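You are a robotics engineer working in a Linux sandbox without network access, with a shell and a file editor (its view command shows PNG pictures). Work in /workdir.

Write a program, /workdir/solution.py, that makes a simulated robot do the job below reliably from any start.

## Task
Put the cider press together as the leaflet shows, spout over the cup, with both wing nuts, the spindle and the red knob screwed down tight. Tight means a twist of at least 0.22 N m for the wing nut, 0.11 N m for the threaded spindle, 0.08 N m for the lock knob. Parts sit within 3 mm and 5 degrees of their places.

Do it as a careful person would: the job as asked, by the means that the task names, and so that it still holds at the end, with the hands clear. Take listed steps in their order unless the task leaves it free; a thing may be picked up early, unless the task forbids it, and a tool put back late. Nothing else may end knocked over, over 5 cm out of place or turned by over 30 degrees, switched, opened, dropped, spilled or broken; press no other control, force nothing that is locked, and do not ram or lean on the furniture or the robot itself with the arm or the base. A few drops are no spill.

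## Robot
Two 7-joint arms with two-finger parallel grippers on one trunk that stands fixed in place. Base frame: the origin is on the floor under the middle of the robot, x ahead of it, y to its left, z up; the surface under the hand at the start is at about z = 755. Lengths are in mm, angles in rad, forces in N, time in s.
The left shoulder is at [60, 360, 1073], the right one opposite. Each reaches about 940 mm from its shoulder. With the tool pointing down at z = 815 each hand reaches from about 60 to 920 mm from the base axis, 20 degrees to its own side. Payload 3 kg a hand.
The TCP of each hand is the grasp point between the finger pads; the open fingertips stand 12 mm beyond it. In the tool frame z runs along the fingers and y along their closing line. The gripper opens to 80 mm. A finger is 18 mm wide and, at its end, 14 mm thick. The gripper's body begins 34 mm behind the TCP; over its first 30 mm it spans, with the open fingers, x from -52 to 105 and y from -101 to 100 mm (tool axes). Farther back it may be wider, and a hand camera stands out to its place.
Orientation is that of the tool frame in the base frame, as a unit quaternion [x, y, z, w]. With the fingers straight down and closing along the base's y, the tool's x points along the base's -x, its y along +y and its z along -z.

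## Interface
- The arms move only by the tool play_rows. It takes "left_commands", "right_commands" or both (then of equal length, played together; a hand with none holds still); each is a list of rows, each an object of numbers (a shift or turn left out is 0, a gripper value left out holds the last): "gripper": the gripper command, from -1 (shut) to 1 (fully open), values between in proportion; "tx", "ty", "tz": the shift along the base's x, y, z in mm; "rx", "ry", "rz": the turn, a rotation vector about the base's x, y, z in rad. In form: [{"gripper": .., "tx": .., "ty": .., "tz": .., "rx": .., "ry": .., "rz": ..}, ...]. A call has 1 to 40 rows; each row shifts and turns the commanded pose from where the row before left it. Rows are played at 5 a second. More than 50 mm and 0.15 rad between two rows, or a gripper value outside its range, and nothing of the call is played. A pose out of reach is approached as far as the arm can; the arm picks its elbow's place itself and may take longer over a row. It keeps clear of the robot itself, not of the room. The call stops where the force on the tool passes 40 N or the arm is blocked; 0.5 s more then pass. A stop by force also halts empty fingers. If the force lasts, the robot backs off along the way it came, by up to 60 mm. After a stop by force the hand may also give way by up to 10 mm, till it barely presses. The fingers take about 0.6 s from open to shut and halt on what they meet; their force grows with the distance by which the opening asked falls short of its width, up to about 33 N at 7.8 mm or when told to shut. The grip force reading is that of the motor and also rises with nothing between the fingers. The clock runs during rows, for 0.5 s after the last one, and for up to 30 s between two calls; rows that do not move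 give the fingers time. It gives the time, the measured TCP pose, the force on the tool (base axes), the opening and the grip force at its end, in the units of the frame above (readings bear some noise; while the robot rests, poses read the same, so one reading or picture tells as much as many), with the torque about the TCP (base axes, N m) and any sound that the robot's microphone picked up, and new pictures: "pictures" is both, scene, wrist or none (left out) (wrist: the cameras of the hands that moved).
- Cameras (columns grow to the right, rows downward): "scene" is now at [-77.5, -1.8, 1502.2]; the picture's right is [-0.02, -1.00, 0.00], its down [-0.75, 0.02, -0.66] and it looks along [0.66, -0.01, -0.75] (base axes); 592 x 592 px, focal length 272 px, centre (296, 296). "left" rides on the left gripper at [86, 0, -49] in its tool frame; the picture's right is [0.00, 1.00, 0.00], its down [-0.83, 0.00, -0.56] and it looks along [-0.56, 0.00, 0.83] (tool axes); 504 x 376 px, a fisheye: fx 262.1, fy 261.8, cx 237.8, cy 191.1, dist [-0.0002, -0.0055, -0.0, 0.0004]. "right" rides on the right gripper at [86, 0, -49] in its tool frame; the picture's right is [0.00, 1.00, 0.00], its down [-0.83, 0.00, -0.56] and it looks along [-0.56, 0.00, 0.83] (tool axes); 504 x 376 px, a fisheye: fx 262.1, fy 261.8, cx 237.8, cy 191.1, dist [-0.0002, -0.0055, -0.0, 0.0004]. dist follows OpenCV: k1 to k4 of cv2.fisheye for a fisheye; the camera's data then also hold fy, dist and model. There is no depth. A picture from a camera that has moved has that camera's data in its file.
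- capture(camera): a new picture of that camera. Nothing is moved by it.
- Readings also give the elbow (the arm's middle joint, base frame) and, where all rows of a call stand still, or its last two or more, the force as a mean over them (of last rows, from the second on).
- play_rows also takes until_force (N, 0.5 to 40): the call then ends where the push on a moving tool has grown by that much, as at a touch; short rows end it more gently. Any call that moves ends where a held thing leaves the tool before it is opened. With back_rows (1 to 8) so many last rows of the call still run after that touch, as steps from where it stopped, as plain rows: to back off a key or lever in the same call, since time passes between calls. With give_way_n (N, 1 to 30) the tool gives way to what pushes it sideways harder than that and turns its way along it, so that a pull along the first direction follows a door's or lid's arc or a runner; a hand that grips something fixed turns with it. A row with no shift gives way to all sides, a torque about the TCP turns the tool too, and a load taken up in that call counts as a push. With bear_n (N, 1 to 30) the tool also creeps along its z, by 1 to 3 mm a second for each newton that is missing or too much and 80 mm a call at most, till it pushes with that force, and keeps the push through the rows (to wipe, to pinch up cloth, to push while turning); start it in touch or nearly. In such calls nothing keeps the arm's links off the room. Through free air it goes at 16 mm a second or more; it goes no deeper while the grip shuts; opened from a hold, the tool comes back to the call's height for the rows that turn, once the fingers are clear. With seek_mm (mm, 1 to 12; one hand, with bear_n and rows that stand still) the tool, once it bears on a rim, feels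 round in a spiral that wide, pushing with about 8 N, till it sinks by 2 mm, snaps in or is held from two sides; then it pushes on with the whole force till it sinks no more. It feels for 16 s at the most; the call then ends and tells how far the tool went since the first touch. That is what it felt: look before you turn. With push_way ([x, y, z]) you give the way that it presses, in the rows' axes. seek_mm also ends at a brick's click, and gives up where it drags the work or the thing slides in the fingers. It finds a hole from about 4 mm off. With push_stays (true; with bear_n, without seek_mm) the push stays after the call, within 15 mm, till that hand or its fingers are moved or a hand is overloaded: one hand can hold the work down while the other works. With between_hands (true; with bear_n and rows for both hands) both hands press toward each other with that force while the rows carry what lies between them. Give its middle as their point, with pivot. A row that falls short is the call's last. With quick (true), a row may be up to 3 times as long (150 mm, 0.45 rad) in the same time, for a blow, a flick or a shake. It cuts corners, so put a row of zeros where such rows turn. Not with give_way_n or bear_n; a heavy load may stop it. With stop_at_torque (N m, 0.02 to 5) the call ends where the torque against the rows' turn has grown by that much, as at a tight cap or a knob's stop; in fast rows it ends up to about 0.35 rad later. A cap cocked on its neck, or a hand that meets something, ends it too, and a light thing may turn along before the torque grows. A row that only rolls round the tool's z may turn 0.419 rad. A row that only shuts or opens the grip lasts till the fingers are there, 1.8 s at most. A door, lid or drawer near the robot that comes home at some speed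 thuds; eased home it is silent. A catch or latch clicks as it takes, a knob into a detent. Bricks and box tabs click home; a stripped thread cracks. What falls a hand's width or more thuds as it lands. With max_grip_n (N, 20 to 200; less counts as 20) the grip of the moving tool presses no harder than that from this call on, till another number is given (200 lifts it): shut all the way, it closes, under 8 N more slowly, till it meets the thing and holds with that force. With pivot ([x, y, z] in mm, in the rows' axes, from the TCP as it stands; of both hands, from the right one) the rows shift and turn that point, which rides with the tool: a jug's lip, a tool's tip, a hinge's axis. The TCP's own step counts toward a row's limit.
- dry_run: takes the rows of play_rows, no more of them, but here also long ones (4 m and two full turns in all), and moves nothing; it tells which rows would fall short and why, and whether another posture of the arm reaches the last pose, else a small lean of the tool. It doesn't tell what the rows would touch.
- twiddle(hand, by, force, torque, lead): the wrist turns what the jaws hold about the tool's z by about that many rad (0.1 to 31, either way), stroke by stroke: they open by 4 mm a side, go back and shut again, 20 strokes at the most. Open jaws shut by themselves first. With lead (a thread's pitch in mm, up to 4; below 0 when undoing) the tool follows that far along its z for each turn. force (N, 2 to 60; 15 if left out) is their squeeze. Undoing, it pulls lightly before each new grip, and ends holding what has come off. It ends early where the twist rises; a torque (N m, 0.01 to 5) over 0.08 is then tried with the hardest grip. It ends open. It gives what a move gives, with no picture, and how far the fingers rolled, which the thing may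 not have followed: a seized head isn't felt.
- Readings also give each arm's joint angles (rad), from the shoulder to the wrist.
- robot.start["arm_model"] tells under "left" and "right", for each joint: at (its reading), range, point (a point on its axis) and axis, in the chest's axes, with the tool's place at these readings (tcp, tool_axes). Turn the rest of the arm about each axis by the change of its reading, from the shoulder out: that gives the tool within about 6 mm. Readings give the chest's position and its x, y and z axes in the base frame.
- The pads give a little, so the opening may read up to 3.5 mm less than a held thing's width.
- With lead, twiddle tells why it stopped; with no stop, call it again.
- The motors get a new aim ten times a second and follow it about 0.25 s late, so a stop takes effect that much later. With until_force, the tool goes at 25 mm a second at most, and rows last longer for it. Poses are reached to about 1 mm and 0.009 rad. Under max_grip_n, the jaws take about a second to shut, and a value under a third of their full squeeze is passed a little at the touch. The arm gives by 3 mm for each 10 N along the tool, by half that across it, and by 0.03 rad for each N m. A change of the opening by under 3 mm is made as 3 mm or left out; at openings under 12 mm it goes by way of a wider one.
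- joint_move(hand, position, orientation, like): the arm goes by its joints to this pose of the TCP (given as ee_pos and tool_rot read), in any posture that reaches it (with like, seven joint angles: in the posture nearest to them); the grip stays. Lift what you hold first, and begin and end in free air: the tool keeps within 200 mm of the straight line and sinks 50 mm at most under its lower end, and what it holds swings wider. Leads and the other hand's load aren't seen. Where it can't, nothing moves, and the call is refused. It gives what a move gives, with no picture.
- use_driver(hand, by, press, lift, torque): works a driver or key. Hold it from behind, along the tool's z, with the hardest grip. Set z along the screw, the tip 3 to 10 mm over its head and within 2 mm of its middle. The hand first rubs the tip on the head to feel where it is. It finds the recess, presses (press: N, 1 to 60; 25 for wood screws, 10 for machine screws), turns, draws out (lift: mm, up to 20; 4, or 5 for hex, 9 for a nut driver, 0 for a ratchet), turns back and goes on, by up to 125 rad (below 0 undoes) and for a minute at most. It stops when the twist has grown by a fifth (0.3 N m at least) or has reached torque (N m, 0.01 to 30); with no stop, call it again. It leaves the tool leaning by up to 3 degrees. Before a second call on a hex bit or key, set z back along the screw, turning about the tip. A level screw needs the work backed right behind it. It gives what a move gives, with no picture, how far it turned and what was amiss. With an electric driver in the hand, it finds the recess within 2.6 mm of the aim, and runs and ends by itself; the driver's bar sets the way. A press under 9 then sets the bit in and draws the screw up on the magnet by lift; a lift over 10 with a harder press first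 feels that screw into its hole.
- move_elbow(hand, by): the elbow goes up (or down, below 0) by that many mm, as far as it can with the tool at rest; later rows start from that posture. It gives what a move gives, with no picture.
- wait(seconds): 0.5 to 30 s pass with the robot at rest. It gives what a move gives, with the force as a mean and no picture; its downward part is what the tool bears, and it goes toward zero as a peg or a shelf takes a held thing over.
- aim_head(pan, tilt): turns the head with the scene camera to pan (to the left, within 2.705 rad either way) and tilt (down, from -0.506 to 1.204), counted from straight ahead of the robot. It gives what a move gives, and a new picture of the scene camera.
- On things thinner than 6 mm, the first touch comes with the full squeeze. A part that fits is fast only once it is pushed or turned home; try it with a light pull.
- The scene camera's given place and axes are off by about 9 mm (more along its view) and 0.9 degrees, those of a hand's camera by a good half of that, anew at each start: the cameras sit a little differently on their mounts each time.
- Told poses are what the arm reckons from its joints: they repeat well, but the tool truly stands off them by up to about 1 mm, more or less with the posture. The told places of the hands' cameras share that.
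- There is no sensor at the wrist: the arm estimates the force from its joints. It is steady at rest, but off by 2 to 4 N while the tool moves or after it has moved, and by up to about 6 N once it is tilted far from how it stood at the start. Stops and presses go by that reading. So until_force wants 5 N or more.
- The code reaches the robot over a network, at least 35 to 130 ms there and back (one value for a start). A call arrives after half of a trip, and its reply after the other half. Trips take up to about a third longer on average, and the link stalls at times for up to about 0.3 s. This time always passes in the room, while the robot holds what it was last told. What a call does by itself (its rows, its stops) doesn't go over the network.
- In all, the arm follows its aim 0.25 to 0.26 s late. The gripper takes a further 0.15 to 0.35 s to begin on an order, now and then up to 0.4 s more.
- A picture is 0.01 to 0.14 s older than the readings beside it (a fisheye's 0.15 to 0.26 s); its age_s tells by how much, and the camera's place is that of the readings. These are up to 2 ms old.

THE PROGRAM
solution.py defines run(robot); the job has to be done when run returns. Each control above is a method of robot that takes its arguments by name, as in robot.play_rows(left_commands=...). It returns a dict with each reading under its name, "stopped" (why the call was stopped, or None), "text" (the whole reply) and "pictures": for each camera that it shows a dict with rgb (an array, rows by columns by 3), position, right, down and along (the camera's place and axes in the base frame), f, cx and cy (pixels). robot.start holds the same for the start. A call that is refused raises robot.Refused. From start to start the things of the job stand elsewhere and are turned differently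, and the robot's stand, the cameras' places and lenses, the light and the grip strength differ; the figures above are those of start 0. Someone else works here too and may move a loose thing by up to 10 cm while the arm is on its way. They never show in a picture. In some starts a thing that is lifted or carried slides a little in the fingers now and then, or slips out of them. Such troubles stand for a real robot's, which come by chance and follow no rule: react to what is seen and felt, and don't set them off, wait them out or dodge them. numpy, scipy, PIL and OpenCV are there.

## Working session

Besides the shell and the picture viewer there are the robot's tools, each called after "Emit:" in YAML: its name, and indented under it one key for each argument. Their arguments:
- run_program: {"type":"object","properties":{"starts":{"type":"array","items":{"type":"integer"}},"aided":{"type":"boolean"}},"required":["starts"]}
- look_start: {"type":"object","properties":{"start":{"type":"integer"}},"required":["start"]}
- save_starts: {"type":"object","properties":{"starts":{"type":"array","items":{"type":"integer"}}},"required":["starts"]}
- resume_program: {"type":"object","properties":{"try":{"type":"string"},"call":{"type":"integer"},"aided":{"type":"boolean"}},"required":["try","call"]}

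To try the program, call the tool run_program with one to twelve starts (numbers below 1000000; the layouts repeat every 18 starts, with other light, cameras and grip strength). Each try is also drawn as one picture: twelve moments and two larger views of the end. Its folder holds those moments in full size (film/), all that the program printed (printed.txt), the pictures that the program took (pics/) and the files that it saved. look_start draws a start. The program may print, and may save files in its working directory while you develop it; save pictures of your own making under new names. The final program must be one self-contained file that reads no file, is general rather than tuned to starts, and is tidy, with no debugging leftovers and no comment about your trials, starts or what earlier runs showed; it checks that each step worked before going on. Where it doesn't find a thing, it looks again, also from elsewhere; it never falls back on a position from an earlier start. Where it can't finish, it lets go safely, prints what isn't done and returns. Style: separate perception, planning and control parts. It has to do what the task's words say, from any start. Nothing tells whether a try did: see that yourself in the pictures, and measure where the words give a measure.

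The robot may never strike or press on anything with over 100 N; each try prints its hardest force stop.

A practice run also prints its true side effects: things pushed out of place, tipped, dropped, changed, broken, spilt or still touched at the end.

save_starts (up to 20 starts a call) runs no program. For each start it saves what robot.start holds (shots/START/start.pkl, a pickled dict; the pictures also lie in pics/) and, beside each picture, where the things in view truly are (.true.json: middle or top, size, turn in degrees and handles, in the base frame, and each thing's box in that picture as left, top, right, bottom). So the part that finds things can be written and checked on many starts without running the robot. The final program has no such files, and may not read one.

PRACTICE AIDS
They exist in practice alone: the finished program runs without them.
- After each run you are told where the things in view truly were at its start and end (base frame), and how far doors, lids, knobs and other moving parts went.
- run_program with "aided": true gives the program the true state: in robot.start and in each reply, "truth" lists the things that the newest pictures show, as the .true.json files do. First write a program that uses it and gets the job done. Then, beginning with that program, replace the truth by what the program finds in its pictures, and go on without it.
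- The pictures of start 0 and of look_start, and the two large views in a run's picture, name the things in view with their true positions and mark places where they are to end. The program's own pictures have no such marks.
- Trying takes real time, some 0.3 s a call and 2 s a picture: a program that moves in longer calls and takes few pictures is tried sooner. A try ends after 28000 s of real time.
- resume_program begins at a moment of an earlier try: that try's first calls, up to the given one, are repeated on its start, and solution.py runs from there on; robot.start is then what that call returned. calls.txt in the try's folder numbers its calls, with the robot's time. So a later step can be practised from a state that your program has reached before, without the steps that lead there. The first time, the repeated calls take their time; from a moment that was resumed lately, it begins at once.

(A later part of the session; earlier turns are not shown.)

View /workdir/tmp/a.png

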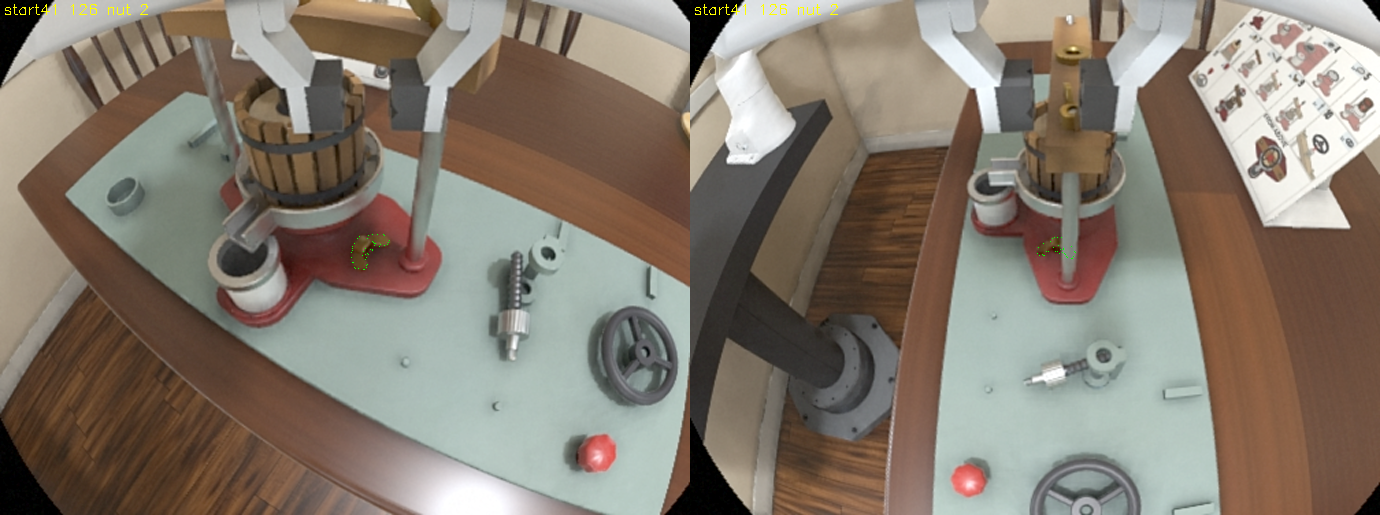

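```bash
cd /workdir; wc -l src/*.py; grep -n "MOST_PULL" src/*.py; grep -n "def turning_posture" -A32 src/*.py | head -80
```

```text
   190 src/a_geometry.py
   199 src/b_models.py
    58 src/c0_colour.py
   233 src/c1_fit.py
    42 src/c2_board.py
   350 src/c3_search.py
   287 src/d1_arm.py
   458 src/d2_grasp.py
   161 src/e1_hand.py
   229 src/e2_bench.py
   330 src/e3_fitter.py
    88 src/f_job.py
  2625 total
src/d2_grasp.py:10:MOST_PULL = 44  # by which the frame may be drawn nearer
src/d2_grasp.py:419:    enough = (by for by in range(10, MOST_PULL, 5) if np.isfinite(turning_posture(arm, "knob", knob, 10 - by, [0])[1]))
src/d2_grasp.py:420:    return next(enough, MOST_PULL) * toward
src/d2_grasp.py:391:def turning_posture(arm, name, pose, margin=0.0, leans=range(6)):
src/d2_grasp.py-392-    """The posture over a part that is to be screwed, late in a stroke, and its cost; `margin` adds reach.
src/d2_grasp.py-393-
src/d2_grasp.py-394-    The hand leans outward by a few degrees if it would not reach the part upright.
src/d2_grasp.py-395-    """
src/d2_grasp.py-396-    place = carry(pose, (0, 0, TURNINGS[kind_of(name)].height + HOVER))
src/d2_grasp.py-397-    outward = unit((place - arm.shoulder) * (1, 1, 0))
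src/d2_grasp.py-398-    for lean in leans:
src/d2_grasp.py-399-        leaning = shift(*place + margin * outward) @ turn(np.cross(outward, Z), lean * DEG)
src/d2_grasp.py-400-        postures, costs = arm.postures([leaning @ turn(Z, yaw) @ DOWN for yaw in np.arange(4) * 90 * DEG])
src/d2_grasp.py-401-        if np.isfinite(costs.min()):
src/d2_grasp.py-402-            break
src/d2_grasp.py-403-    return np.r_[postures[costs.argmin(), :6], arm.stroke_end - 0.8 * arm.clockwise], costs.min() + 3 * lean
src/d2_grasp.py-404-
src/d2_grasp.py-405-
src/d2_grasp.py-406-def strokes_needed(name):
src/d2_grasp.py-407-    """How many strokes take a part down its thread."""
src/d2_grasp.py-408-    return int(np.ceil(2 * np.pi * SEATS[name].travel / SEATS[name].pitch / (0.95 * TURNINGS[kind_of(name)].stroke)))
src/d2_grasp.py-409-
src/d2_grasp.py-410-
src/d2_grasp.py-411-def pull_needed(arms, things):
src/d2_grasp.py-412-    """The shift of the frame that lets an arm screw over its middle with the hand upright."""
src/d2_grasp.py-413-    frame = things["frame"]
src/d2_grasp.py-414-    arm = min(arms, key=lambda arm: norm(arm.shoulder - frame[:3, 3]))
src/d2_grasp.py-415-    knob = frame @ shift(0, 0, SHOULDER_Z + SEATS["wheel"].place[2] + SEATS["knob"].place[2] + SEATS["knob"].travel)
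src/d2_grasp.py-416-    if np.isfinite(turning_posture(arm, "knob", knob, 4, [0])[1]):
src/d2_grasp.py-417-        return np.zeros(3)
src/d2_grasp.py-418-    toward = unit((arm.shoulder - frame[:3, 3]) * (1, 1, 0))
src/d2_grasp.py-419-    enough = (by for by in range(10, MOST_PULL, 5) if np.isfinite(turning_posture(arm, "knob", knob, 10 - by, [0])[1]))
src/d2_grasp.py-420-    return next(enough, MOST_PULL) * toward
src/d2_grasp.py-421-
src/d2_grasp.py-422-
src/d2_grasp.py-423-def in_the_way(name, things, pull):
```

```bash
cd /workdir; cat src/f_job.py; cat src/e3_fitter.py
```

```text
# ======================================================================================
# The job
# ======================================================================================

PATIENCE = 800.0  # in s, with one step


def persist(fitter, step, tries):
    """Calls a step till it returns True, recovering from setbacks; gives whether it did so in its tries and time."""
    bench = fitter.bench
    until = bench.link.readings["time_s"] + PATIENCE
    for hand in bench.hands.values():
        hand.arm.shunned.clear()
    for _ in range(tries):
        if bench.link.readings["time_s"] > until:
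            break
        try:
            if step():
                return True
        except Setback as setback:
            print(f"Setback: {setback}.")
            with suppress(Setback):
                fitter.recover()
    return False


def clear_away(fitter, name, pull):
    """Does what comes next to get a part out of the frame's way; gives whether it is out of it."""
    if fitter.bench.holder:
        fitter.lay_down(fitter.bench.holder)
    elif name in fitter.things and in_the_way(name, fitter.things, pull):
        fitter.fetch(name)
    else:
        return True
    return False


def bring_within_reach(fitter):
    """Draws the frame nearer if no arm could screw over its middle."""
    pull = pull_needed([hand.arm for hand in fitter.bench.hands.values()], fitter.things)
    if pull.any():
        place = fitter.things["frame"][:3, 3] + pull
        for name in ("nut 1", "nut 2", "knob", "cup", "strainer", "disc"):
            persist(fitter, partial(clear_away, fitter, name, pull), 8)
        persist(fitter, partial(fitter.draw_frame, place), 3)


def advance(fitter, name):
    """Does what comes next for a part; gives whether the part is done with."""
    bench, hand = fitter.bench, fitter.bench.holder
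    if bench.press_lost:
        fitter.scout.find_press()
    if name in bench.press:
        if SEATS[name].pitch:
            fitter.fasten(name)
        return True
    if hand is None:
        fitter.fetch(name)
    elif hand.load.name == name and hand.load.for_seat and hand.load.tries < 3:
        fitter.seat(hand)
    else:
        fitter.lay_down(hand)
    return False


def stand_back(fitter):
    """Puts down what is still held and takes the hands away from the work."""
    bench = fitter.bench
    if bench.holder:
        fitter.lay_down(bench.holder)
    for hand in bench.hands.values():
        bench.park(hand)
    return True


def run(robot):
    bench = Bench(robot)
    scout = Scout(bench)
    fitter = Fitter(bench, scout)
    undone = list(SEATS)
    if persist(fitter, lambda: scout.survey() or True, 3):
        bring_within_reach(fitter)
        while undone and persist(fitter, partial(advance, fitter, undone[0]), 24):
            undone.pop(0)
        persist(fitter, partial(stand_back, fitter), 4)
    print(f"Not done: {', '.join(undone)}." if undone else "The press is put together.")


# ======================================================================================
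# Control: taking, seating and screwing the parts
# ======================================================================================

NUT_TWIST, ROUND_TWIST, SLIP_TWIST = 0.55, 0.35, 0.06  # in N m, as the arm reads them


class Fitter:
    """The handwork. Each step checks its result and raises a Setback if that is not as it should be."""

    def __init__(self, bench, scout):
        self.bench, self.scout, self.things = bench, scout, bench.things
        self.failed = []  # tool poses at which the part in question could not be taken

    def approach(self, hand, name, plan):
        """Takes the fingers near a part for a grasp or a drag, following it by sight; gives the pose to go on to."""
        things = self.things
        aim = inverse(things[name]) @ plan.tool
        hand.grip(plan.opening)
        self.failed.append(plan.tool)
        self.bench.go(hand, plan.posture)
        for back in (30, 0):
            match = track(name, [hand.look()], things, (3, 3, 0.5, 0.01, 0.01, 0.04))
            ensure(match.credible and norm(match.pose[:3, 3] - things[name][:3, 3]) < 8, f"the {name} has moved")
            things[name] = match.pose
            if back:
                unhindered(hand.line(things[name] @ aim @ shift(0, 0, -back), 120))
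        return things[name] @ aim

    def close_on(self, hand, name, grasp):
        """Shuts the fingers on a part; gives its pose in the hand."""
        goal = self.approach(hand, name, grasp)
        grazing = self.bench.room(hand).tip_gap(grasp.tool, grasp.opening) < 1.5
        touched = hand.line(moved(goal, 3 * grazing * Z), until_force=7)
        if grazing and not touched:
            touched = hand.slide(-5.5 * Z, 7, until_force=7)
        ensure(norm(hand.pose[:3, 3] - goal[:3, 3]) < 3.5, f"the fingers met something on the way to the {name}")
        if touched and grazing:
            hand.slide(0.7 * Z)
        if hand.grip(0):  # a part that is wedged against the ground needs room to turn between the pads
            hand.slide(1.5 * Z)
            unhindered(hand.grip(0))
        ensure(-4.5 < hand.opening - grasp.width < 4 and hand.opening > 1.5, f"the fingers missed the {name}")
        short = (inverse(hand.pose) @ goal)[:3, 3]
        return moved(grasp.held, short * (1, 0, 1))

    def fetch(self, name):
        """Takes a part up, or does what has to come before that."""
        bench, things = self.bench, self.things
        self.scout.locate(name)
        due = SEATS[name].host in bench.press
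        if due and about_seated(name, things):
            return self.note_seated(name)
        kinds = [(kind, for_seat and due) for kind, for_seat in USUAL]
        choice = choose_grasp(name, things, bench.stances(name), self.failed, kinds)
        if choice is None and self.drag(name):
            return
        choice = choice or choose_grasp(name, things, bench.stances(name), self.failed, DARING)
        if choice is None:
            self.failed.clear()
            raise Setback(f"the {name} cannot be grasped as it lies")
        stance, grasp, for_seat = choice
        hand = bench.hands[stance.side]
        held = self.close_on(hand, name, grasp)
        hand.load = Load(name, held, hand.opening, grasp.opening, for_seat, grasp.lay)
        del things[name]
        for step in grasp.way_out:
            unhindered(hand.slide(step, 100))
        self.scout.measure_load(hand)
        self.failed.clear()

    def drag(self, name):
        """Draws a part out of a corner in which it cannot be grasped; gives whether there was a way to."""
        drags = [(plan_drag(stance, name, self.things[name]), stance.side) for stance in self.bench.stances(name)]
        drag, side = min(drags, key=lambda option: option[0].cost if option[0] else np.inf)
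        if drag is None:
            return False
        hand = self.bench.hands[side]
        goal = self.approach(hand, name, drag)
        unhindered(hand.line(moved(goal, 3 * Z), until_force=7))
        ensure(hand.slide(-18 * Z, until_force=6), f"the finger missed the {name}")
        hand.slide(-2 * Z)
        stopped = hand.slide(drag.way, 25)
        self.things[name] = moved(self.things[name], (hand.pose - goal)[:3, 3] * (1, 1, 0))
        hand.slide(7 * Z)
        unhindered(hand.slide(-APPROACH * hand.pose[:3, 2], 120) or stopped)
        return True

    def let_go(self, hand):
        load, hand.load = hand.load, None
        self.things[load.name] = hand.pose @ load.held
        hand.grip(load.opening)
        unhindered(hand.slide(-RETREAT * hand.pose[:3, 2], 120))

    def handy(self, name, pose):
        """Whether a part that is let go in this pose could be taken from there to its seat."""
        things = {**self.things, name: at_rest(shape_of(name), pose)}
        return bool(choose_grasp(name, things, self.bench.stances(name, things), [], DIRECT))

    def resting_place(self, hand):
        """The setting that puts the held part on a free spot, if possible so that it lies handy there."""
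        bench, load = self.bench, hand.load
        room, shoulders = bench.room(hand), [each.arm.shoulder for each in bench.hands.values()]
        for count, attitude in itertools.product((6, 40), (load.lay, DOWN @ load.held, hand.pose @ load.held)):
            rows = resting_poses(room, load.name, attitude, self.things["board"], shoulders, count)
            settings = (best_setting(room, poses, load.held, load.opening, HOVER, hand.posture) for poses in rows)
            settings = sorted(filter(None, settings), key=lambda setting: setting.cost)
            if settings:
                handy = (s for s in settings if SEATS[load.name].host in bench.press and self.handy(load.name, s.part))
                return next(handy, settings[0])
        raise Setback(f"there is nowhere to put the {load.name} down")

    def lay_down(self, hand):
        """Puts the held part on a free spot of the board."""
        load, room, setting = hand.load, self.bench.room(hand), self.resting_place(hand)
        self.bench.go(hand, setting.posture)
        self.scout.measure_load(hand)
        goal = setting.part @ inverse(load.held)
        ensure(norm(rotation_between(hand.pose, goal)) < 12 * DEG, f"the {load.name} does not lie still in the hand")
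        unhindered(hand.line(moved(goal, HOVER * Z), 60))
        hand.slide(-(HOVER + 10) * Z, until_force=6)
        wide = min(load.opening + 25, WIDE_OPEN)  # so that a part that topples is not caught between the pads
        if np.isfinite(crowding(room, [moved(hand.pose, Z), hand.pose @ shift(0, 0, -RETREAT)], wide)):
            load.opening = wide
        self.let_go(hand)

    def peek(self, hand):
        """Measures the press from beside it, for a part that hides it when it is held right over it."""
        here, seat = hand.pose, seat_of(hand.load.name, self.things)
        sides = [moved(here, by * here[:3, 1]) for by in (110, -110)]
        sides = [side for side in sides if hand.arm.follow(hand.posture, side) is not None]
        ensure(sides, f"the seat of the {hand.load.name} cannot be looked at")
        unhindered(hand.line(min(sides, key=lambda side: norm(side[:3, 3] - hand.arm.shoulder))))
        self.scout.measure_press([self.scout.measure_load(hand)], seat[:3, 3])
        unhindered(hand.line(here))

    def aim(self, hand):
        """Measures the held part and its seat in one picture; gives the tool pose that brings them together."""
        name, things = hand.load.name, self.things
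        seat, picture = SEATS[name], self.scout.measure_load(hand)
        if not seat.hidden:
            self.scout.measure_press([picture], seat_of(name, things)[:3, 3])
            match = track(seat.host, [picture], things, (0.7, 0.7, 0.05, 0.001, 0.001, 0.004))
            if match.edges > 0.3:
                things[seat.host] = match.pose
        return seating_tool(hand.pose, hand.load.held, seat_of(name, things), seat.period)

    def hover(self, hand):
        """Brings the held part right over its seat; gives the tool pose that seats it."""
        bench, load = self.bench, hand.load
        lead_in = SEATS[load.name].lead_in
        for _ in range(3):
            setting = best_setting(bench.room(hand), seat_poses(load.name, self.things), load.held, load.opening,
                                   lead_in + HOVER, hand.posture)
            load.for_seat = setting is not None
            ensure(setting, f"the {load.name} cannot be seated as it is held")
            bench.go(hand, setting.posture)
            if SEATS[load.name].hidden:
                self.peek(hand)
            goal = self.aim(hand)
            if norm((goal - hand.pose)[:2, 3]) < 10 and norm(rotation_between(hand.pose, goal)) < 10 * DEG:
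                break
        else:
            raise Setback(f"the {load.name} does not lie still in the hand")
        for height in (10, 6, 4):
            unhindered(hand.line(moved(goal, (lead_in + height) * Z), 60))
            goal = self.aim(hand)
            if norm((goal - hand.pose)[:2, 3]) < 0.5 and norm(rotation_between(hand.pose, goal)) < 1 * DEG:
                break
        else:
            unhindered(hand.line(moved(goal, (lead_in + 2.5) * Z), 60))
        return goal

    def insert(self, hand, goal):
        """Lowers the held part till it rests or leaves the fingers, feeling for the way in if it is held up."""
        name = hand.load.name

        def held_up():
            return still_held(hand) and hand.pose[2, 3] - goal[2, 3] > (4.5 if SEATS[name].pitch else 2.5)

        def lower():
            hand.slide((goal[2, 3] - 5 - hand.pose[2, 3]) * Z, until_force=6)

        lower()
        for _ in range(2):
            if held_up():
                hand.rows([np.zeros(6)] * 2, bear_n=8, seek_mm=4, push_way=[0, 0, -1])
            if held_up():
                lower()
        ensure(not held_up(), f"the {name} does not go in")

    def seat(self, hand):
        name = hand.load.name
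        hand.load.tries += 1
        self.insert(hand, self.hover(hand))
        self.let_go(hand)
        self.things[name] = on_seat(name, self.things)
        ensure(self.scout.is_seated(name, hand), f"the {name} is not in its place")
        self.note_seated(name)

    def note_seated(self, name):
        self.things[name] = on_seat(name, self.things, depth_on_thread(name, self.things), SEATS[name].pitch == 0)
        self.bench.press.append(name)

    def fasten(self, name):
        """Screws a part down; if that goes wrong, the press and the part have to be found anew."""
        try:
            self.screw(name)
        except Setback:
            self.bench.press.remove(name)
            self.bench.press_lost = True
            raise

    def screw(self, name):
        bench, things, turning = self.bench, self.things, TURNINGS[kind_of(name)]
        plans = [(*turning_posture(hand.arm, name, things[name]), hand) for hand in bench.hands.values()]
        posture, cost, hand = min(plans, key=lambda plan: plan[1] + plan[2].parked)
        ensure(np.isfinite(cost), f"the {name} is out of reach for screwing")
        hand.grip(turning.opening)
        bench.go(hand, posture)
        hand.rolling_axis = hand.arm.tool(posture)[:3, 2]
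        for _ in range(2):
            self.scout.measure_press([hand.look()], things[name][:3, 3])
            over = carry(things[name], (0, 0, turning.height + HOVER))
            aligned = aligning(hand.pose[:3, 2], hand.rolling_axis) @ hand.pose
            unhindered(hand.line(pose_of(aligned[:3, :3], over), 60))
        unhindered(hand.roll(hand.stroke_left))
        idle = hand.twist
        across = (yaw_of(things[name]) - yaw_of(hand.pose)) % np.pi
        unhindered(hand.roll(-(across if kind_of(name) == "nut" else turning.stroke)))
        ensure(not hand.slide(-HOVER * Z, until_force=8), f"the fingers met something on the way to the {name}")
        if kind_of(name) == "nut":
            self.tighten_winged(hand, name, idle)
        else:
            self.tighten_round(hand, name, idle)
        hand.grip(turning.opening)
        things[name] = on_seat(name, things, SEATS[name].travel)
        unhindered(hand.slide(45 * Z, 120))
        ensure(self.scout.is_seated(name, hand, SEATS[name].travel), f"the {name} is not all the way down")

    def strokes(self, hand, name, count):
        """Turns a part clockwise; gives after each stroke, with the fingers still shut, whether torque stopped it."""
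        seat, turning = SEATS[name], TURNINGS[kind_of(name)]
        rest = seat.travel - depth_on_thread(name, self.things)
        for k in range(count):
            if k:
                hand.grip(turning.opening)
                unhindered(hand.roll(hand.stroke_left - turning.stroke))
            unhindered(hand.grip(0))
            ensure(hand.opening > turning.width - 5, f"the fingers missed the {name}")
            sink = min(seat.pitch * hand.stroke_left / (2 * np.pi), rest)
            rest -= sink
            yield bool(hand.roll(hand.stroke_left, sink, stop_at_torque=0.6))

    def draw_tight(self, hand, enough, most):
        """Turns on in small steps, by `most` at most, till the twist is enough; gives the twists that were read.

        A stroke that is stopped swings back and loosens the part again, so these steps have to come last.
        """
        twists = [hand.twist]
        while twists[-1] < enough and len(twists) * 4 * DEG < most and hand.stroke_left > -0.53:
            unhindered(hand.roll(4 * DEG))
            twists.append(hand.twist)
        return twists

    def tighten_winged(self, hand, name, idle):
        """Screws a nut on till its twist rises, then draws it tight."""
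        twists = [idle]
        for stopped in self.strokes(hand, name, strokes_needed(name) + 6):
            free = np.median(twists)
            if stopped or hand.twist > free + 0.2:
                self.draw_tight(hand, free + NUT_TWIST, 1.3 * np.pi)
            if hand.twist >= free + NUT_TWIST:
                self.things[name] = shift(*self.things[name][:3, 3]) @ turn(Z, yaw_of(hand.pose) + 0.8)
                return
            twists.append(hand.twist)
        raise Setback(f"the {name} does not draw tight")

    def tighten_round(self, hand, name, idle):
        """Screws a round part down its whole thread and draws it tight, or on till the pads slip on it.

        A weak grip may slip at a twist too small to be told; the spare strokes and the look after them then decide.
        """
        needed = strokes_needed(name)
        for k, stopped in enumerate(self.strokes(hand, name, needed + 4)):
            if stopped or k >= needed:
                twists = self.draw_tight(hand, idle + ROUND_TWIST, 70 * DEG)
                hand.grip(TURNINGS[kind_of(name)].opening)
                if twists[-1] > hand.twist + 0.7 * ROUND_TWIST or np.mean(twists[-6:]) > hand.twist + SLIP_TWIST:
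                    return

    def draw_frame(self, place):
        """Draws the frame toward a place by its lip; gives whether it was there already."""
        bench, things = self.bench, self.things
        pull = (place - things["frame"][:3, 3]) * (1, 1, 0)
        if norm(pull) < 7:
            return True
        for stance in bench.stances("frame"):
            grasp = best_grasp(stance, proper_grasps(stance.room, "frame", things["frame"]), [[pull]], lambda _: 0)
            if grasp:
                hand = bench.hands[stance.side]
                held = self.close_on(hand, "frame", grasp)
                goal = moved(hand.pose, pull)
                stopped = hand.slide(pull, 25) or hand.slide((goal - hand.pose)[:3, 3] * (1, 1, 0), 25)  # the arm gives
                things["frame"] = righted(hand.pose @ held, GRIPS["frame"].contact)
                hand.grip(grasp.opening)
                unhindered(hand.slide(-APPROACH * hand.pose[:3, 2], 120) or stopped)
                self.scout.measure_press([hand.look()], things["frame"][:3, 3])
                return False
        raise Setback("the frame cannot be grasped")

    def recover(self):
        """Brings the hands into free air after a setback, and notes a part that has slipped out."""
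        self.bench.link.call("wait", seconds=1.0)
        for hand in self.bench.hands.values():
            if hand.load and not still_held(hand):
                load, hand.load = hand.load, None
                self.things[load.name] = hand.pose @ load.held
                self.things[load.name][2, 3] = self.things["board"][2, 3] + 10
            if hand.parked:
                continue
            if not hand.load:
                hand.grip(min(hand.opening + 14, WIDE_OPEN) if hand.reading("finger_force") > 8 else hand.opening)
            room = self.bench.room(hand)
            for _ in range(5):
                if room.gap(hand.posture, hand.opening, hand.load and hand.load.body) > 15:
                    break
                hand.slide(22 * (Z if hand.load else -hand.pose[:3, 2]), 100)
```

```bash
cd /workdir; sed -n 1,390p src/d2_grasp.py; sed -n 420,460p src/d2_grasp.py
```

```text
# ======================================================================================
# Planning: grasps, and where and how a held part is set down
# ======================================================================================

APPROACH, HOVER, RETREAT = 70.0, 24.0, 55.0
TIGHT_PLAY = 5.5
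LEEWAY = 4.0  # the least room round the hand's body
MOST_PULL = 44  # by which the frame may be drawn nearer
FLATTEST = -0.45  # the upward share of the way that the fingers point


@dataclass
class Grasp:
    """A way to take a part; grasps with the same `style` hold it alike."""
    tool: np.ndarray
    held: np.ndarray  # the part's pose in the tool frame once the fingers have shut
    width: float
    opening: float
    cost: float
    style: tuple
    lay: np.ndarray  # the part's attitude for laying it down again
    leeway: float = LEEWAY
    posture: np.ndarray = None  # at the beginning of the approach
    way_out: list = None


@dataclass
class Setting:
    """A way to set a held part down."""
    part: np.ndarray
    posture: np.ndarray  # while the part hovers over its place
    cost: float


@dataclass
class Stance:
    """One arm as it stands, with its room when a part is in it and when that is gone."""
    side: str
    posture: np.ndarray
    room: Room
    emptied: Room


def pinched(shape, in_tool, opening, depth=11.5):
    """The points of a shape that lie between the pads, in the tool frame."""
    points = carry(in_tool, shape.cloud)
    x, y, z = points.T
    return points[(abs(x) < 9) & (abs(y) < opening / 2) & (z > -6) & (z < depth)]


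def width_of(points):
    return np.ptp(points[:, 1]) if len(points) else 0.0


def crowding(room, tools, opening, leeway=LEEWAY):
    """The cost of the room that is left round the fingers and round the hand, at the worst of these poses."""
    cost = 0
    for tool in tools:
        fingers, hand = room.hand_gaps(tool, opening)
        if fingers < 1.0 or hand < leeway or room.tip_gap(tool, opening) < 0:
            return np.inf
        cost = max(cost, 5 / fingers + 20 / hand)
    return cost


def off_the_floor(room, tool, opening):
    return moved(tool, max(0.3 - room.tip_gap(tool, opening), 0) * Z)


def proper_grasps(room, name, pose, slants=(0,), offsets=((0, 0, 0),), play=TIGHT_PLAY):
    """The grasps that the part's grip allows as it lies, tipped by slants (degrees) and shifted by offsets."""
    grip, shape, up = GRIPS[kind_of(name)], shape_of(name), pose[2, :3]
    level = wrapped(np.arctan2(up[1], up[0]) + np.pi / 2 - np.arctan2(grip.closing[1], grip.closing[0]), np.pi)
    level = np.clip(level, -grip.give * DEG, grip.give * DEG) if norm(up[:2]) > 0.1 else 0.0
    leans, opening = range(-grip.most_lean, grip.most_lean + 1, 10), grip.width + grip.play
    for spin, lean, flip, slant, offset in itertools.product(grip.spins, leans, (0, 1), slants, offsets):
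        pads = pose @ turn(Z, spin * DEG + level) @ tool_pose(grip.contact, -Z, grip.closing)
        pads = pads @ turn(Y, lean * DEG) @ turn(Z, flip * np.pi) @ shift(*offset)
        tool = pads @ turn(X, slant * DEG) @ shift(0, 0, -grip.inset)
        if abs(pads[2, 1]) > 0.2 or tool[2, 2] > (FLATTEST if pads[2, 3] > room.floor + 42 else FLATTEST - 0.1):
            continue
        raised = off_the_floor(room, tool, grip.width + play)
        rise = raised[2, 3] - tool[2, 3]
        held = inverse(moved(pads, rise * Z) @ shift(0, 0, -grip.inset)) @ pose
        firm, edge, beyond = (width_of(pinched(shape, held, opening, depth)) for depth in (9, 11.5, 14))
        if abs(edge - grip.width) < 3.5 and beyond - edge < 0.8 and rise < 6:
            cost = 3 * (edge - firm > 1.5) + 0.3 * rise + 6 * abs(tool[2, 1]) + 3 * (1 + tool[2, 2])
            style = (lean, flip, spin if kind_of(name) == "pan" else 0)
            yield Grasp(raised, held, edge, opening, cost + 0.8 * abs(lean) / grip.most_lean, style, pose)


def slanted_grasps(room, name, pose):
    for play in (TIGHT_PLAY, GRIPS[kind_of(name)].play):
        yield from proper_grasps(room, name, pose, (10, -10, 18, -18), play=play)


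def cramped_grasps(room, name, pose):
    """Grasps with the fingertips only or off centre, for a part that stands close by something taller."""
    shallow = proper_grasps(room, name, pose, offsets=[(aside, 0, -back) for aside in (0, 3, -3) for back in (5, 9)])
    off_centre = proper_grasps(room, name, pose, (10, -10, 20, -20), (4 * X, -4 * X))
    return (replace(grasp, leeway=1.2) for grasp in itertools.chain(shallow, off_centre))


def any_grasps(room, name, pose, daring=False, leans=(0, 15, -15, 30, -30, 45, -45)):
    """Pinches from above for a part in whatever attitude it lies; `daring` adds shallow and doubtful ones."""
    most_doubt, depths = (1.2, (28, 7, 3)) if daring else (0, (28,))
    shape = shape_of(name)
    cloud = carry(pose, shape.points)
    along = pose[:3, 2] if abs(pose[2, 2]) < 0.9 else pose[:3, 0]
    yaws = np.arctan2(along[1], along[0]) + np.arange(36) * 10 * DEG
    aside = np.array([0, 0.15, -0.15, 0.4, -0.4, 0.65, -0.65, 0.9, -0.9]) * shape.radius
    for yaw, offset, lean, slant, depth in itertools.product(yaws, aside, leans, (0, 12, -12), depths):
        middle = cloud.mean(0) + offset * heading(yaw)
        heights = cloud[abs((cloud - middle) @ heading(yaw)) < 9, 2]
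        if not len(heights):
            continue
        tool = shift(*middle[:2], max(heights.mean(), heights.max() - depth)) @ turn(Z, yaw) @ DOWN
        tool = tool @ turn(X, slant * DEG) @ turn(Y, lean * DEG) @ shift(0, 0, -4)
        points = pinched(shape, inverse(tool) @ pose, 4 * shape.radius)
        width = width_of(points)
        if not 2 < width < WIDE_OPEN - TIGHT_PLAY or wobble(points) > most_doubt:
            continue
        opening = min(width + 11, WIDE_OPEN)
        tool = off_the_floor(room, tool @ shift(0, points[:, 1].min() + width / 2), width + TIGHT_PLAY)
        held = inverse(tool) @ pose
        points = pinched(shape, held, opening, 10)
        if abs(width_of(points) - width) < 1.5:
            narrowest = min(width_of(pinched(shape, shift(*by) @ held, opening, 10)) for by in (4 * X, -4 * X, 1.5 * Z))
            doubt = wobble(points) + 0.3 * max(width - 0.8 - narrowest, 0)
            cost = 0.15 * abs(offset) + 0.04 * abs(lean) + 0.15 * abs(slant) + 0.1 * abs(width - 12) + 7 / depth
            if narrowest > 2 and doubt <= most_doubt:
                yield Grasp(tool, held, width, opening, cost + 10 * doubt, (yaw, offset, lean, slant, depth), pose)


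def upset(room, name, pose):
    """Whether a part has to be turned over before it can be taken for its seat."""
    return tilt_of(pose) > 128 * DEG or not any(proper_grasps(room, name, pose))


def righting_grasps(room, name, pose, daring=False):
    """Pinches with which an upset part can be turned about the closing axis, to lie better when it is let go."""
    shape, leans = shape_of(name), (20, -20, 30, -30, 45, -45, 60, -60)
    for grasp in any_grasps(room, name, pose, daring, leans) if upset(room, name, pose) else ():
        if not np.isfinite(crowding(room, [grasp.tool], grasp.width + TIGHT_PLAY)):
            continue
        for angle in np.array([75, -75, 90, -90, 105, -105]) * DEG:
            tool = grasp.tool @ turn(Y, angle)
            if tool[2, 2] > FLATTEST:
                continue
            lay = standing_on(shape, tool @ grasp.held, room.floor + BOARD_THICK)
            rest = at_rest(shape, lay)
            fall = (carry(lay, shape.middle) - carry(rest, shape.middle))[2]
            if fall < 80 and (tilt_of(rest) < tilt_of(pose) - 30 * DEG or not upset(room, name, rest)):
                lay = rest if abs(tilt_of(rest) - tilt_of(lay)) < 8 * DEG else lay
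                yield replace(grasp, lay=lay, cost=grasp.cost + 0.15 * fall, style=(*grasp.style, angle))


def standing_on(shape, pose, height):
    return moved(pose, (height - carry(pose, shape.hull)[:, 2].min()) * Z)


def at_rest(shape, pose):
    """The pose in which a part comes to lie that is let go on level ground."""
    middle, across = carry(pose, shape.middle), np.cross(Z, unit(pose[:3, 2] * (1, 1, 0) + 1e-6 * X))
    toppled = shift(*middle) @ turn(across, resting_tilt(shape, pose) - tilt_of(pose)) @ shift(*-middle) @ pose
    return standing_on(shape, toppled, carry(pose, shape.hull)[:, 2].min())


def wobble(points):
    """How much pads that shut on these points would narrow their grip by turning them a little."""
    x, y, z = points.T
    turned = [np.ptp(y + 0.12 * way) for way in (x, -x)] + [np.ptp(y + 0.12 * way) + 0.9 for way in (z, -z)]
    return max(np.ptp(y) - 0.1 - min(turned), 0)


def rubbing(room, points, way):
    """How much a part's points come near other things while it makes a series of shifts."""
    starts = np.cumsum([np.zeros(3), *way], axis=0)
    passed = [start + share * step for start, step in zip(starts, way)
              for share in np.linspace(0, 1, int(norm(step) / 4) + 1)]
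    gaps = room.tree.query(np.concatenate([points[::3] + by for by in passed]), distance_upper_bound=3)[0]
    return (gaps < 2.2).sum() / len(points[::3])


def ways_out(room, name, pose):
    """Shifts that take a part from its place into free air, those that rub least on other things first."""
    points = carry(pose, shape_of(name).cloud)
    lift = np.clip(room.floor + 85 - points[:, 2].min(), 55, 90)
    ways = [[lift * Z], [lift * pose[:3, 2] * np.sign(pose[2, 2]), 20 * Z]][:1 + (abs(pose[2, 2]) > 0.8)]
    ways += [[8 * Z, length * heading(yaw), lift * Z] for length in (20, 50) for yaw in np.arange(12) * 30 * DEG]
    return sorted(ways, key=lambda way: rubbing(room, points, way) + 0.001 * norm(way).sum() + 0.03 * len(way))[:4]


def clear_way_out(room, posture, tool, opening, ways, leeway=LEEWAY):
    """The first of the ways along which the arm can go from a grasp; or None."""
    for way in ways:
        q, pose = posture, tool
        for step in way:
            passed = [moved(pose, share * step) for share in (0.3, 0.6, 1)]
            pose = passed[-1]
            q = room.arm.follow(q, pose) if np.isfinite(crowding(room, passed, opening, leeway)) else None
            if q is None or room.arm_gap(q) < 10:
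                break
        else:
            return way
    return None


def best_grasp(stance, grasps, ways, onward_cost, bound=np.inf):
    """The cheapest grasp under `bound`, counting what it costs to go on with it; or None."""
    room, arm = stance.room, stance.room.arm
    grasps = [g for g in grasps if any(np.isfinite(crowding(room, [g.tool], opening, g.leeway))
                                       for opening in (g.opening, g.width + TIGHT_PLAY))]
    postures, strains = arm.postures([grasp.tool @ shift(0, 0, -APPROACH) for grasp in grasps], stance.posture)
    costs = strains + [grasp.cost for grasp in grasps]
    best, onward = None, {}
    for k in np.argsort(costs):
        grasp = grasps[k]
        if costs[k] + onward.get(grasp.style, 0) + 1.0 >= bound:
            continue
        passed = [grasp.tool @ shift(0, 0, -back) for back in (0, 9, 20, 45, APPROACH)]
        cost, opening = min((costs[k] + cramp + crowding(room, passed, opening, grasp.leeway), opening)
                            for opening, cramp in ((grasp.opening, 0), (grasp.width + TIGHT_PLAY, 0.7)))
        down = arm.follow(postures[k], grasp.tool) if cost < bound else None
        if down is None or min(room.arm_gap(postures[k]), room.arm_gap(down)) < 10:
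            continue
        way = clear_way_out(stance.emptied, down, grasp.tool, grasp.width, ways, grasp.leeway)
        if way is None:
            continue
        if grasp.style not in onward:
            onward[grasp.style] = onward_cost(grasp)
        cost += onward[grasp.style] + 0.5 * arm.strain(down) + 3 * (way is not ways[0])
        if cost < bound:
            best, bound = replace(grasp, opening=opening, cost=cost, posture=postures[k], way_out=way), cost
    return best


def seat_of(name, things):
    """The pose in which a part is let go, before any thread draws it down."""
    seat = SEATS[name]
    return things[seat.host] @ shift(*seat.place) @ shift(0, 0, seat.travel)


def seat_poses(name, things):
    return [seat_of(name, things) @ turn(Z, yaw) for yaw in np.arange(0, 6.28, SEATS[name].period or 15 * DEG)]


def best_setting(room, poses, in_tool, opening, rise, posture=None):
    """The cheapest way to lower a held part into one of the poses from `rise` above it; or None."""
    arm = room.arm
    tools = [off_the_floor(room, pose @ inverse(in_tool), opening) for pose in poses]
    postures, costs = arm.postures([moved(tool, rise * Z) for tool in tools], posture)
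    costs += [4 * max(-tool[2, 0], 0) for tool in tools]  # a low camera sees little of the place
    costs += [0.5 * (tool @ in_tool - pose)[2, 3] for tool, pose in zip(tools, poses)]  # the part would fall this far
    best = None
    for k in np.argsort(costs):
        tool, bound = tools[k], best.cost if best else np.inf
        if costs[k] + 0.5 >= bound:
            break
        passed = [moved(tool, up * Z) for up in (0, rise / 2, rise)] + [tool @ shift(0, 0, -RETREAT)]
        cost = costs[k] + crowding(room, passed, opening)
        down = arm.follow(postures[k], tool) if cost < bound else None
        away = None if down is None else arm.follow(down, passed[-1])
        if away is not None and min(room.arm_gap(q) for q in (postures[k], down, away)) > 10:
            best = Setting(poses[k], postures[k], cost)
    return best


def resting_poses(room, name, attitude, board, shoulders, count=6):
    """Poses for a part in an attitude on free spots of the board that both arms reach well, in rows by heading."""
    shape, taken = shape_of(name), cKDTree(room.cloud[:, :2])
    spots = carry(board, [(x, y, 0) for x in range(-100, 101, 20) for y in range(-360, 361, 20)])
    stretch = np.max([norm(spots - shoulder) for shoulder in shoulders], axis=0)
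    costs, rows = 0.1 * stretch + 60 * (norm(spots - room.arm.shoulder) > 850), []
    for yaw in np.arange(8) * 45 * DEG:
        turned = turn(Z, yaw) @ attitude
        turned = standing_on(shape, moved(turned, -carry(turned, shape.middle)), 0)
        outline = carry(turned, shape.cloud[::len(shape.cloud) // 40])
        free = taken.query((spots[:, None] + outline)[..., :2], distance_upper_bound=56)[0].min(1)
        inside = (BOARD_HALF - abs(carry(inverse(board), spots[:, None] + outline)[..., :2])).min((1, 2))
        best = np.argsort(costs - np.minimum(free, 55) - 0.3 * np.minimum(inside, 35) + 200 * (free < 10))[:count]
        rows.append([moved(turned, spot) for spot in spots[best]])
    return np.array(rows)


def seating_tool(tool, held, seat, period):
    """The tool pose that puts a held part on its seat, turning it as little as may be."""
    part = tool @ held
    yaw = yaw_of(inverse(seat) @ aligning(part[:3, 2], seat[:3, 2]) @ part)
    return seat @ turn(Z, yaw - wrapped(yaw, period) if period else yaw) @ inverse(held)


def untried(grasps, failed):
    """The grasps that are unlike all of the tool poses that have failed."""
    return [grasp for grasp in grasps if not any(
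        norm((grasp.tool - tool)[:3, 3]) < 5 and abs(grasp.tool[:3, 1] @ tool[:3, 1]) > np.cos(8 * DEG)
        and angle_between(grasp.tool[:3, 2], tool[:3, 2]) < 15 * DEG for tool in failed)]


# Kinds of grasps in the order in which they are tried, each with whether it is to seat the part.
DIRECT = ((proper_grasps, True),)
USUAL = (*DIRECT, (slanted_grasps, True), (righting_grasps, False), (proper_grasps, False), (any_grasps, False),
         (cramped_grasps, False))
DARING = ((partial(righting_grasps, daring=True), False), (partial(any_grasps, daring=True), False))


def choose_grasp(name, things, stances, failed, kinds):
    """The best stance and grasp for a part, and whether that will seat it or only shift it to a free spot."""
    pose, shoulders = things[name], [stance.room.arm.shoulder for stance in stances]
    ways, spots = ways_out(stances[0].emptied, name, pose), {}

    def onward_cost(stance, for_seat, grasp):
        if for_seat:
            places, rise = seat_poses(name, things), SEATS[name].lead_in + HOVER
        else:
            key = (stance.side, *grasp.lay[:3, :3].round(2).flat)
            if key not in spots:
                spots[key] = resting_poses(stance.emptied, name, grasp.lay, things["board"], shoulders)
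            places, rise = np.concatenate(spots[key]), HOVER
        setting = best_setting(stance.emptied, places, grasp.held, grasp.opening, rise)
        return setting.cost if setting else np.inf

    for grasps_of, for_seat in kinds:
        best = None
        for stance in (stance for stance in stances if norm(pose[:3, 3] - stance.room.arm.shoulder) < 1080):
            grasp = best_grasp(stance, untried(grasps_of(stance.room, name, pose), failed), ways,
                               partial(onward_cost, stance, for_seat), best[1].cost if best else np.inf)
            best = (stance, grasp, for_seat) if grasp else best
        if best:
            return best
    return None


@dataclass
class Drag:
    """A way to draw a low part out of a corner, with a fingertip on its top."""
    tool: np.ndarray
    opening: float
    way: np.ndarray
    posture: np.ndarray  # at the beginning of the approach
    cost: float


def drag_ways(room, points):
    """Level shifts that take a part's points away from tall things, with their costs, cheapest first."""
    tall = cKDTree(room.cloud[room.cloud[:, 2] > room.floor + 45, :2])
    ways = np.array([length * heading(yaw) for length in (20, 35, 55) for yaw in np.arange(24) * 15 * DEG])
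    here, there = (np.minimum(tall.query((points.mean(0) + by)[..., :2])[0], 70) for by in (0, ways))
    costs = 0.3 * (here - there) + [20 * rubbing(room, points, [way]) + 5 * (room.floor_gap(points + way).min() < -2)
                                    for way in ways]
    return [(ways[k], costs[k]) for k in np.argsort(costs) if there[k] > here + 5]


def touching_poses(room, point):
    """Poses of the open hand that put a fingertip on a point, with their costs."""
    tips = box_outlines(hand_boxes(WIDE_OPEN)[:2])
    for yaw, lean, slant in itertools.product(range(0, 360, 10), range(-42, 43, 7), (8, 16, 24, 32, 39)):
        for side in (1, -1):
            tool = turn(Z, yaw * DEG) @ DOWN @ turn(X, side * slant * DEG) @ turn(Y, lean * DEG)
            corners = carry(tool, tips)
            tool = moved(tool, point - corners[corners[:, 2] < corners[:, 2].min() + 0.1].mean(0))
            cost = 8 * (1 + tool[2, 2]) + crowding(room, [tool], WIDE_OPEN)
            if np.isfinite(cost):
                yield tool, cost


def plan_drag(stance, name, pose):
    """The cheapest drag for a part that no grasp can reach; or None."""
    room, arm, points = stance.emptied, stance.room.arm, carry(pose, shape_of(name).cloud)
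    best, ways = None, drag_ways(room, points)
    if not ways or points[:, 2].min() > room.floor + 2 * BOARD_THICK:
        return None
    touches = list(touching_poses(room, points[points[:, 2] > points[:, 2].max() - 0.7].mean(0)))
    postures, costs = arm.postures([tool @ shift(0, 0, -APPROACH) for tool, _ in touches], stance.posture)
    costs += [cost for _, cost in touches]
    for k in np.argsort(costs)[:min(np.isfinite(costs).sum(), 150)]:
        tool = touches[k][0]
        down, back = arm.follow(postures[k], tool), -APPROACH * tool[:3, 2]
        if down is None or not clear_way_out(room, down, tool, WIDE_OPEN, [[0.1 * Z, back]]):
            continue
        for way, way_cost in ways:
            if best and costs[k] + way_cost >= best.cost:
                break
            if clear_way_out(room, down, tool, WIDE_OPEN, [[way, 5 * Z, back]]):
                best = Drag(tool, WIDE_OPEN, way, postures[k], costs[k] + way_cost)
    return best


    return next(enough, MOST_PULL) * toward


def in_the_way(name, things, pull):
    """Whether a loose part would be pushed or hemmed in by the frame if that were drawn nearer."""
    frames = [moved(things["frame"], share * pull) for share in (0, 0.5, 1)]
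    posts = np.concatenate([carry(frame, [(0, -POST_Y, 0), (0, POST_Y, 0)]) for frame in frames])
    foot = cKDTree(np.concatenate([carry(frame, SHAPES["frame"].cloud)[:, :2] for frame in frames[1:]]))
    points = carry(things[name], shape_of(name).cloud)
    behind = (points.mean(0) - frames[-1][:3, 3])[0] > 0
    nearest_post = norm((posts - points.mean(0))[:, :2]).min()
    return nearest_post < (110 if behind else 65) or foot.query(points[:, :2])[0].min() < 2


def off_seat(name, things, depth=0.0):
    """How far a part is from sitting `depth` down its thread, in mm and in rad."""
    off = inverse(seat_of(name, things) @ shift(0, 0, -depth)) @ things[name]
    middle, period = shape_of(name).middle * Z, SEATS[name].period
    return norm(carry(off, middle) - middle), max(tilt_of(off), abs(wrapped(yaw_of(off), period)) if period else 0)


def depth_on_thread(name, things):
    """How far down its thread a part would be at its height."""
    return np.clip((seat_of(name, things) - things[name])[2, 3], 0, SEATS[name].travel)


def about_seated(name, things):
    """Whether a part that has been found is on its seat already, or part way down its thread."""
    depth = depth_on_thread(name, things)
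    return (np.array(off_seat(name, things, depth)) < ((6, 12 * DEG) if depth > 2 else (2.5, 5 * DEG))).all()


def on_seat(name, things, depth=0.0, loose=False):
    """A part's pose squared to its seat, `depth` down its thread; a `loose` one keeps its sideways offset."""
    seat, period = seat_of(name, things), SEATS[name].period
    off = inverse(seat) @ things[name]
    yaw = yaw_of(righted(off))
    aside = carry(off, shape_of(name).middle * Z)[:2] * loose
    return seat @ shift(*aside, -depth) @ turn(Z, yaw - wrapped(yaw, period) if period else yaw)
```

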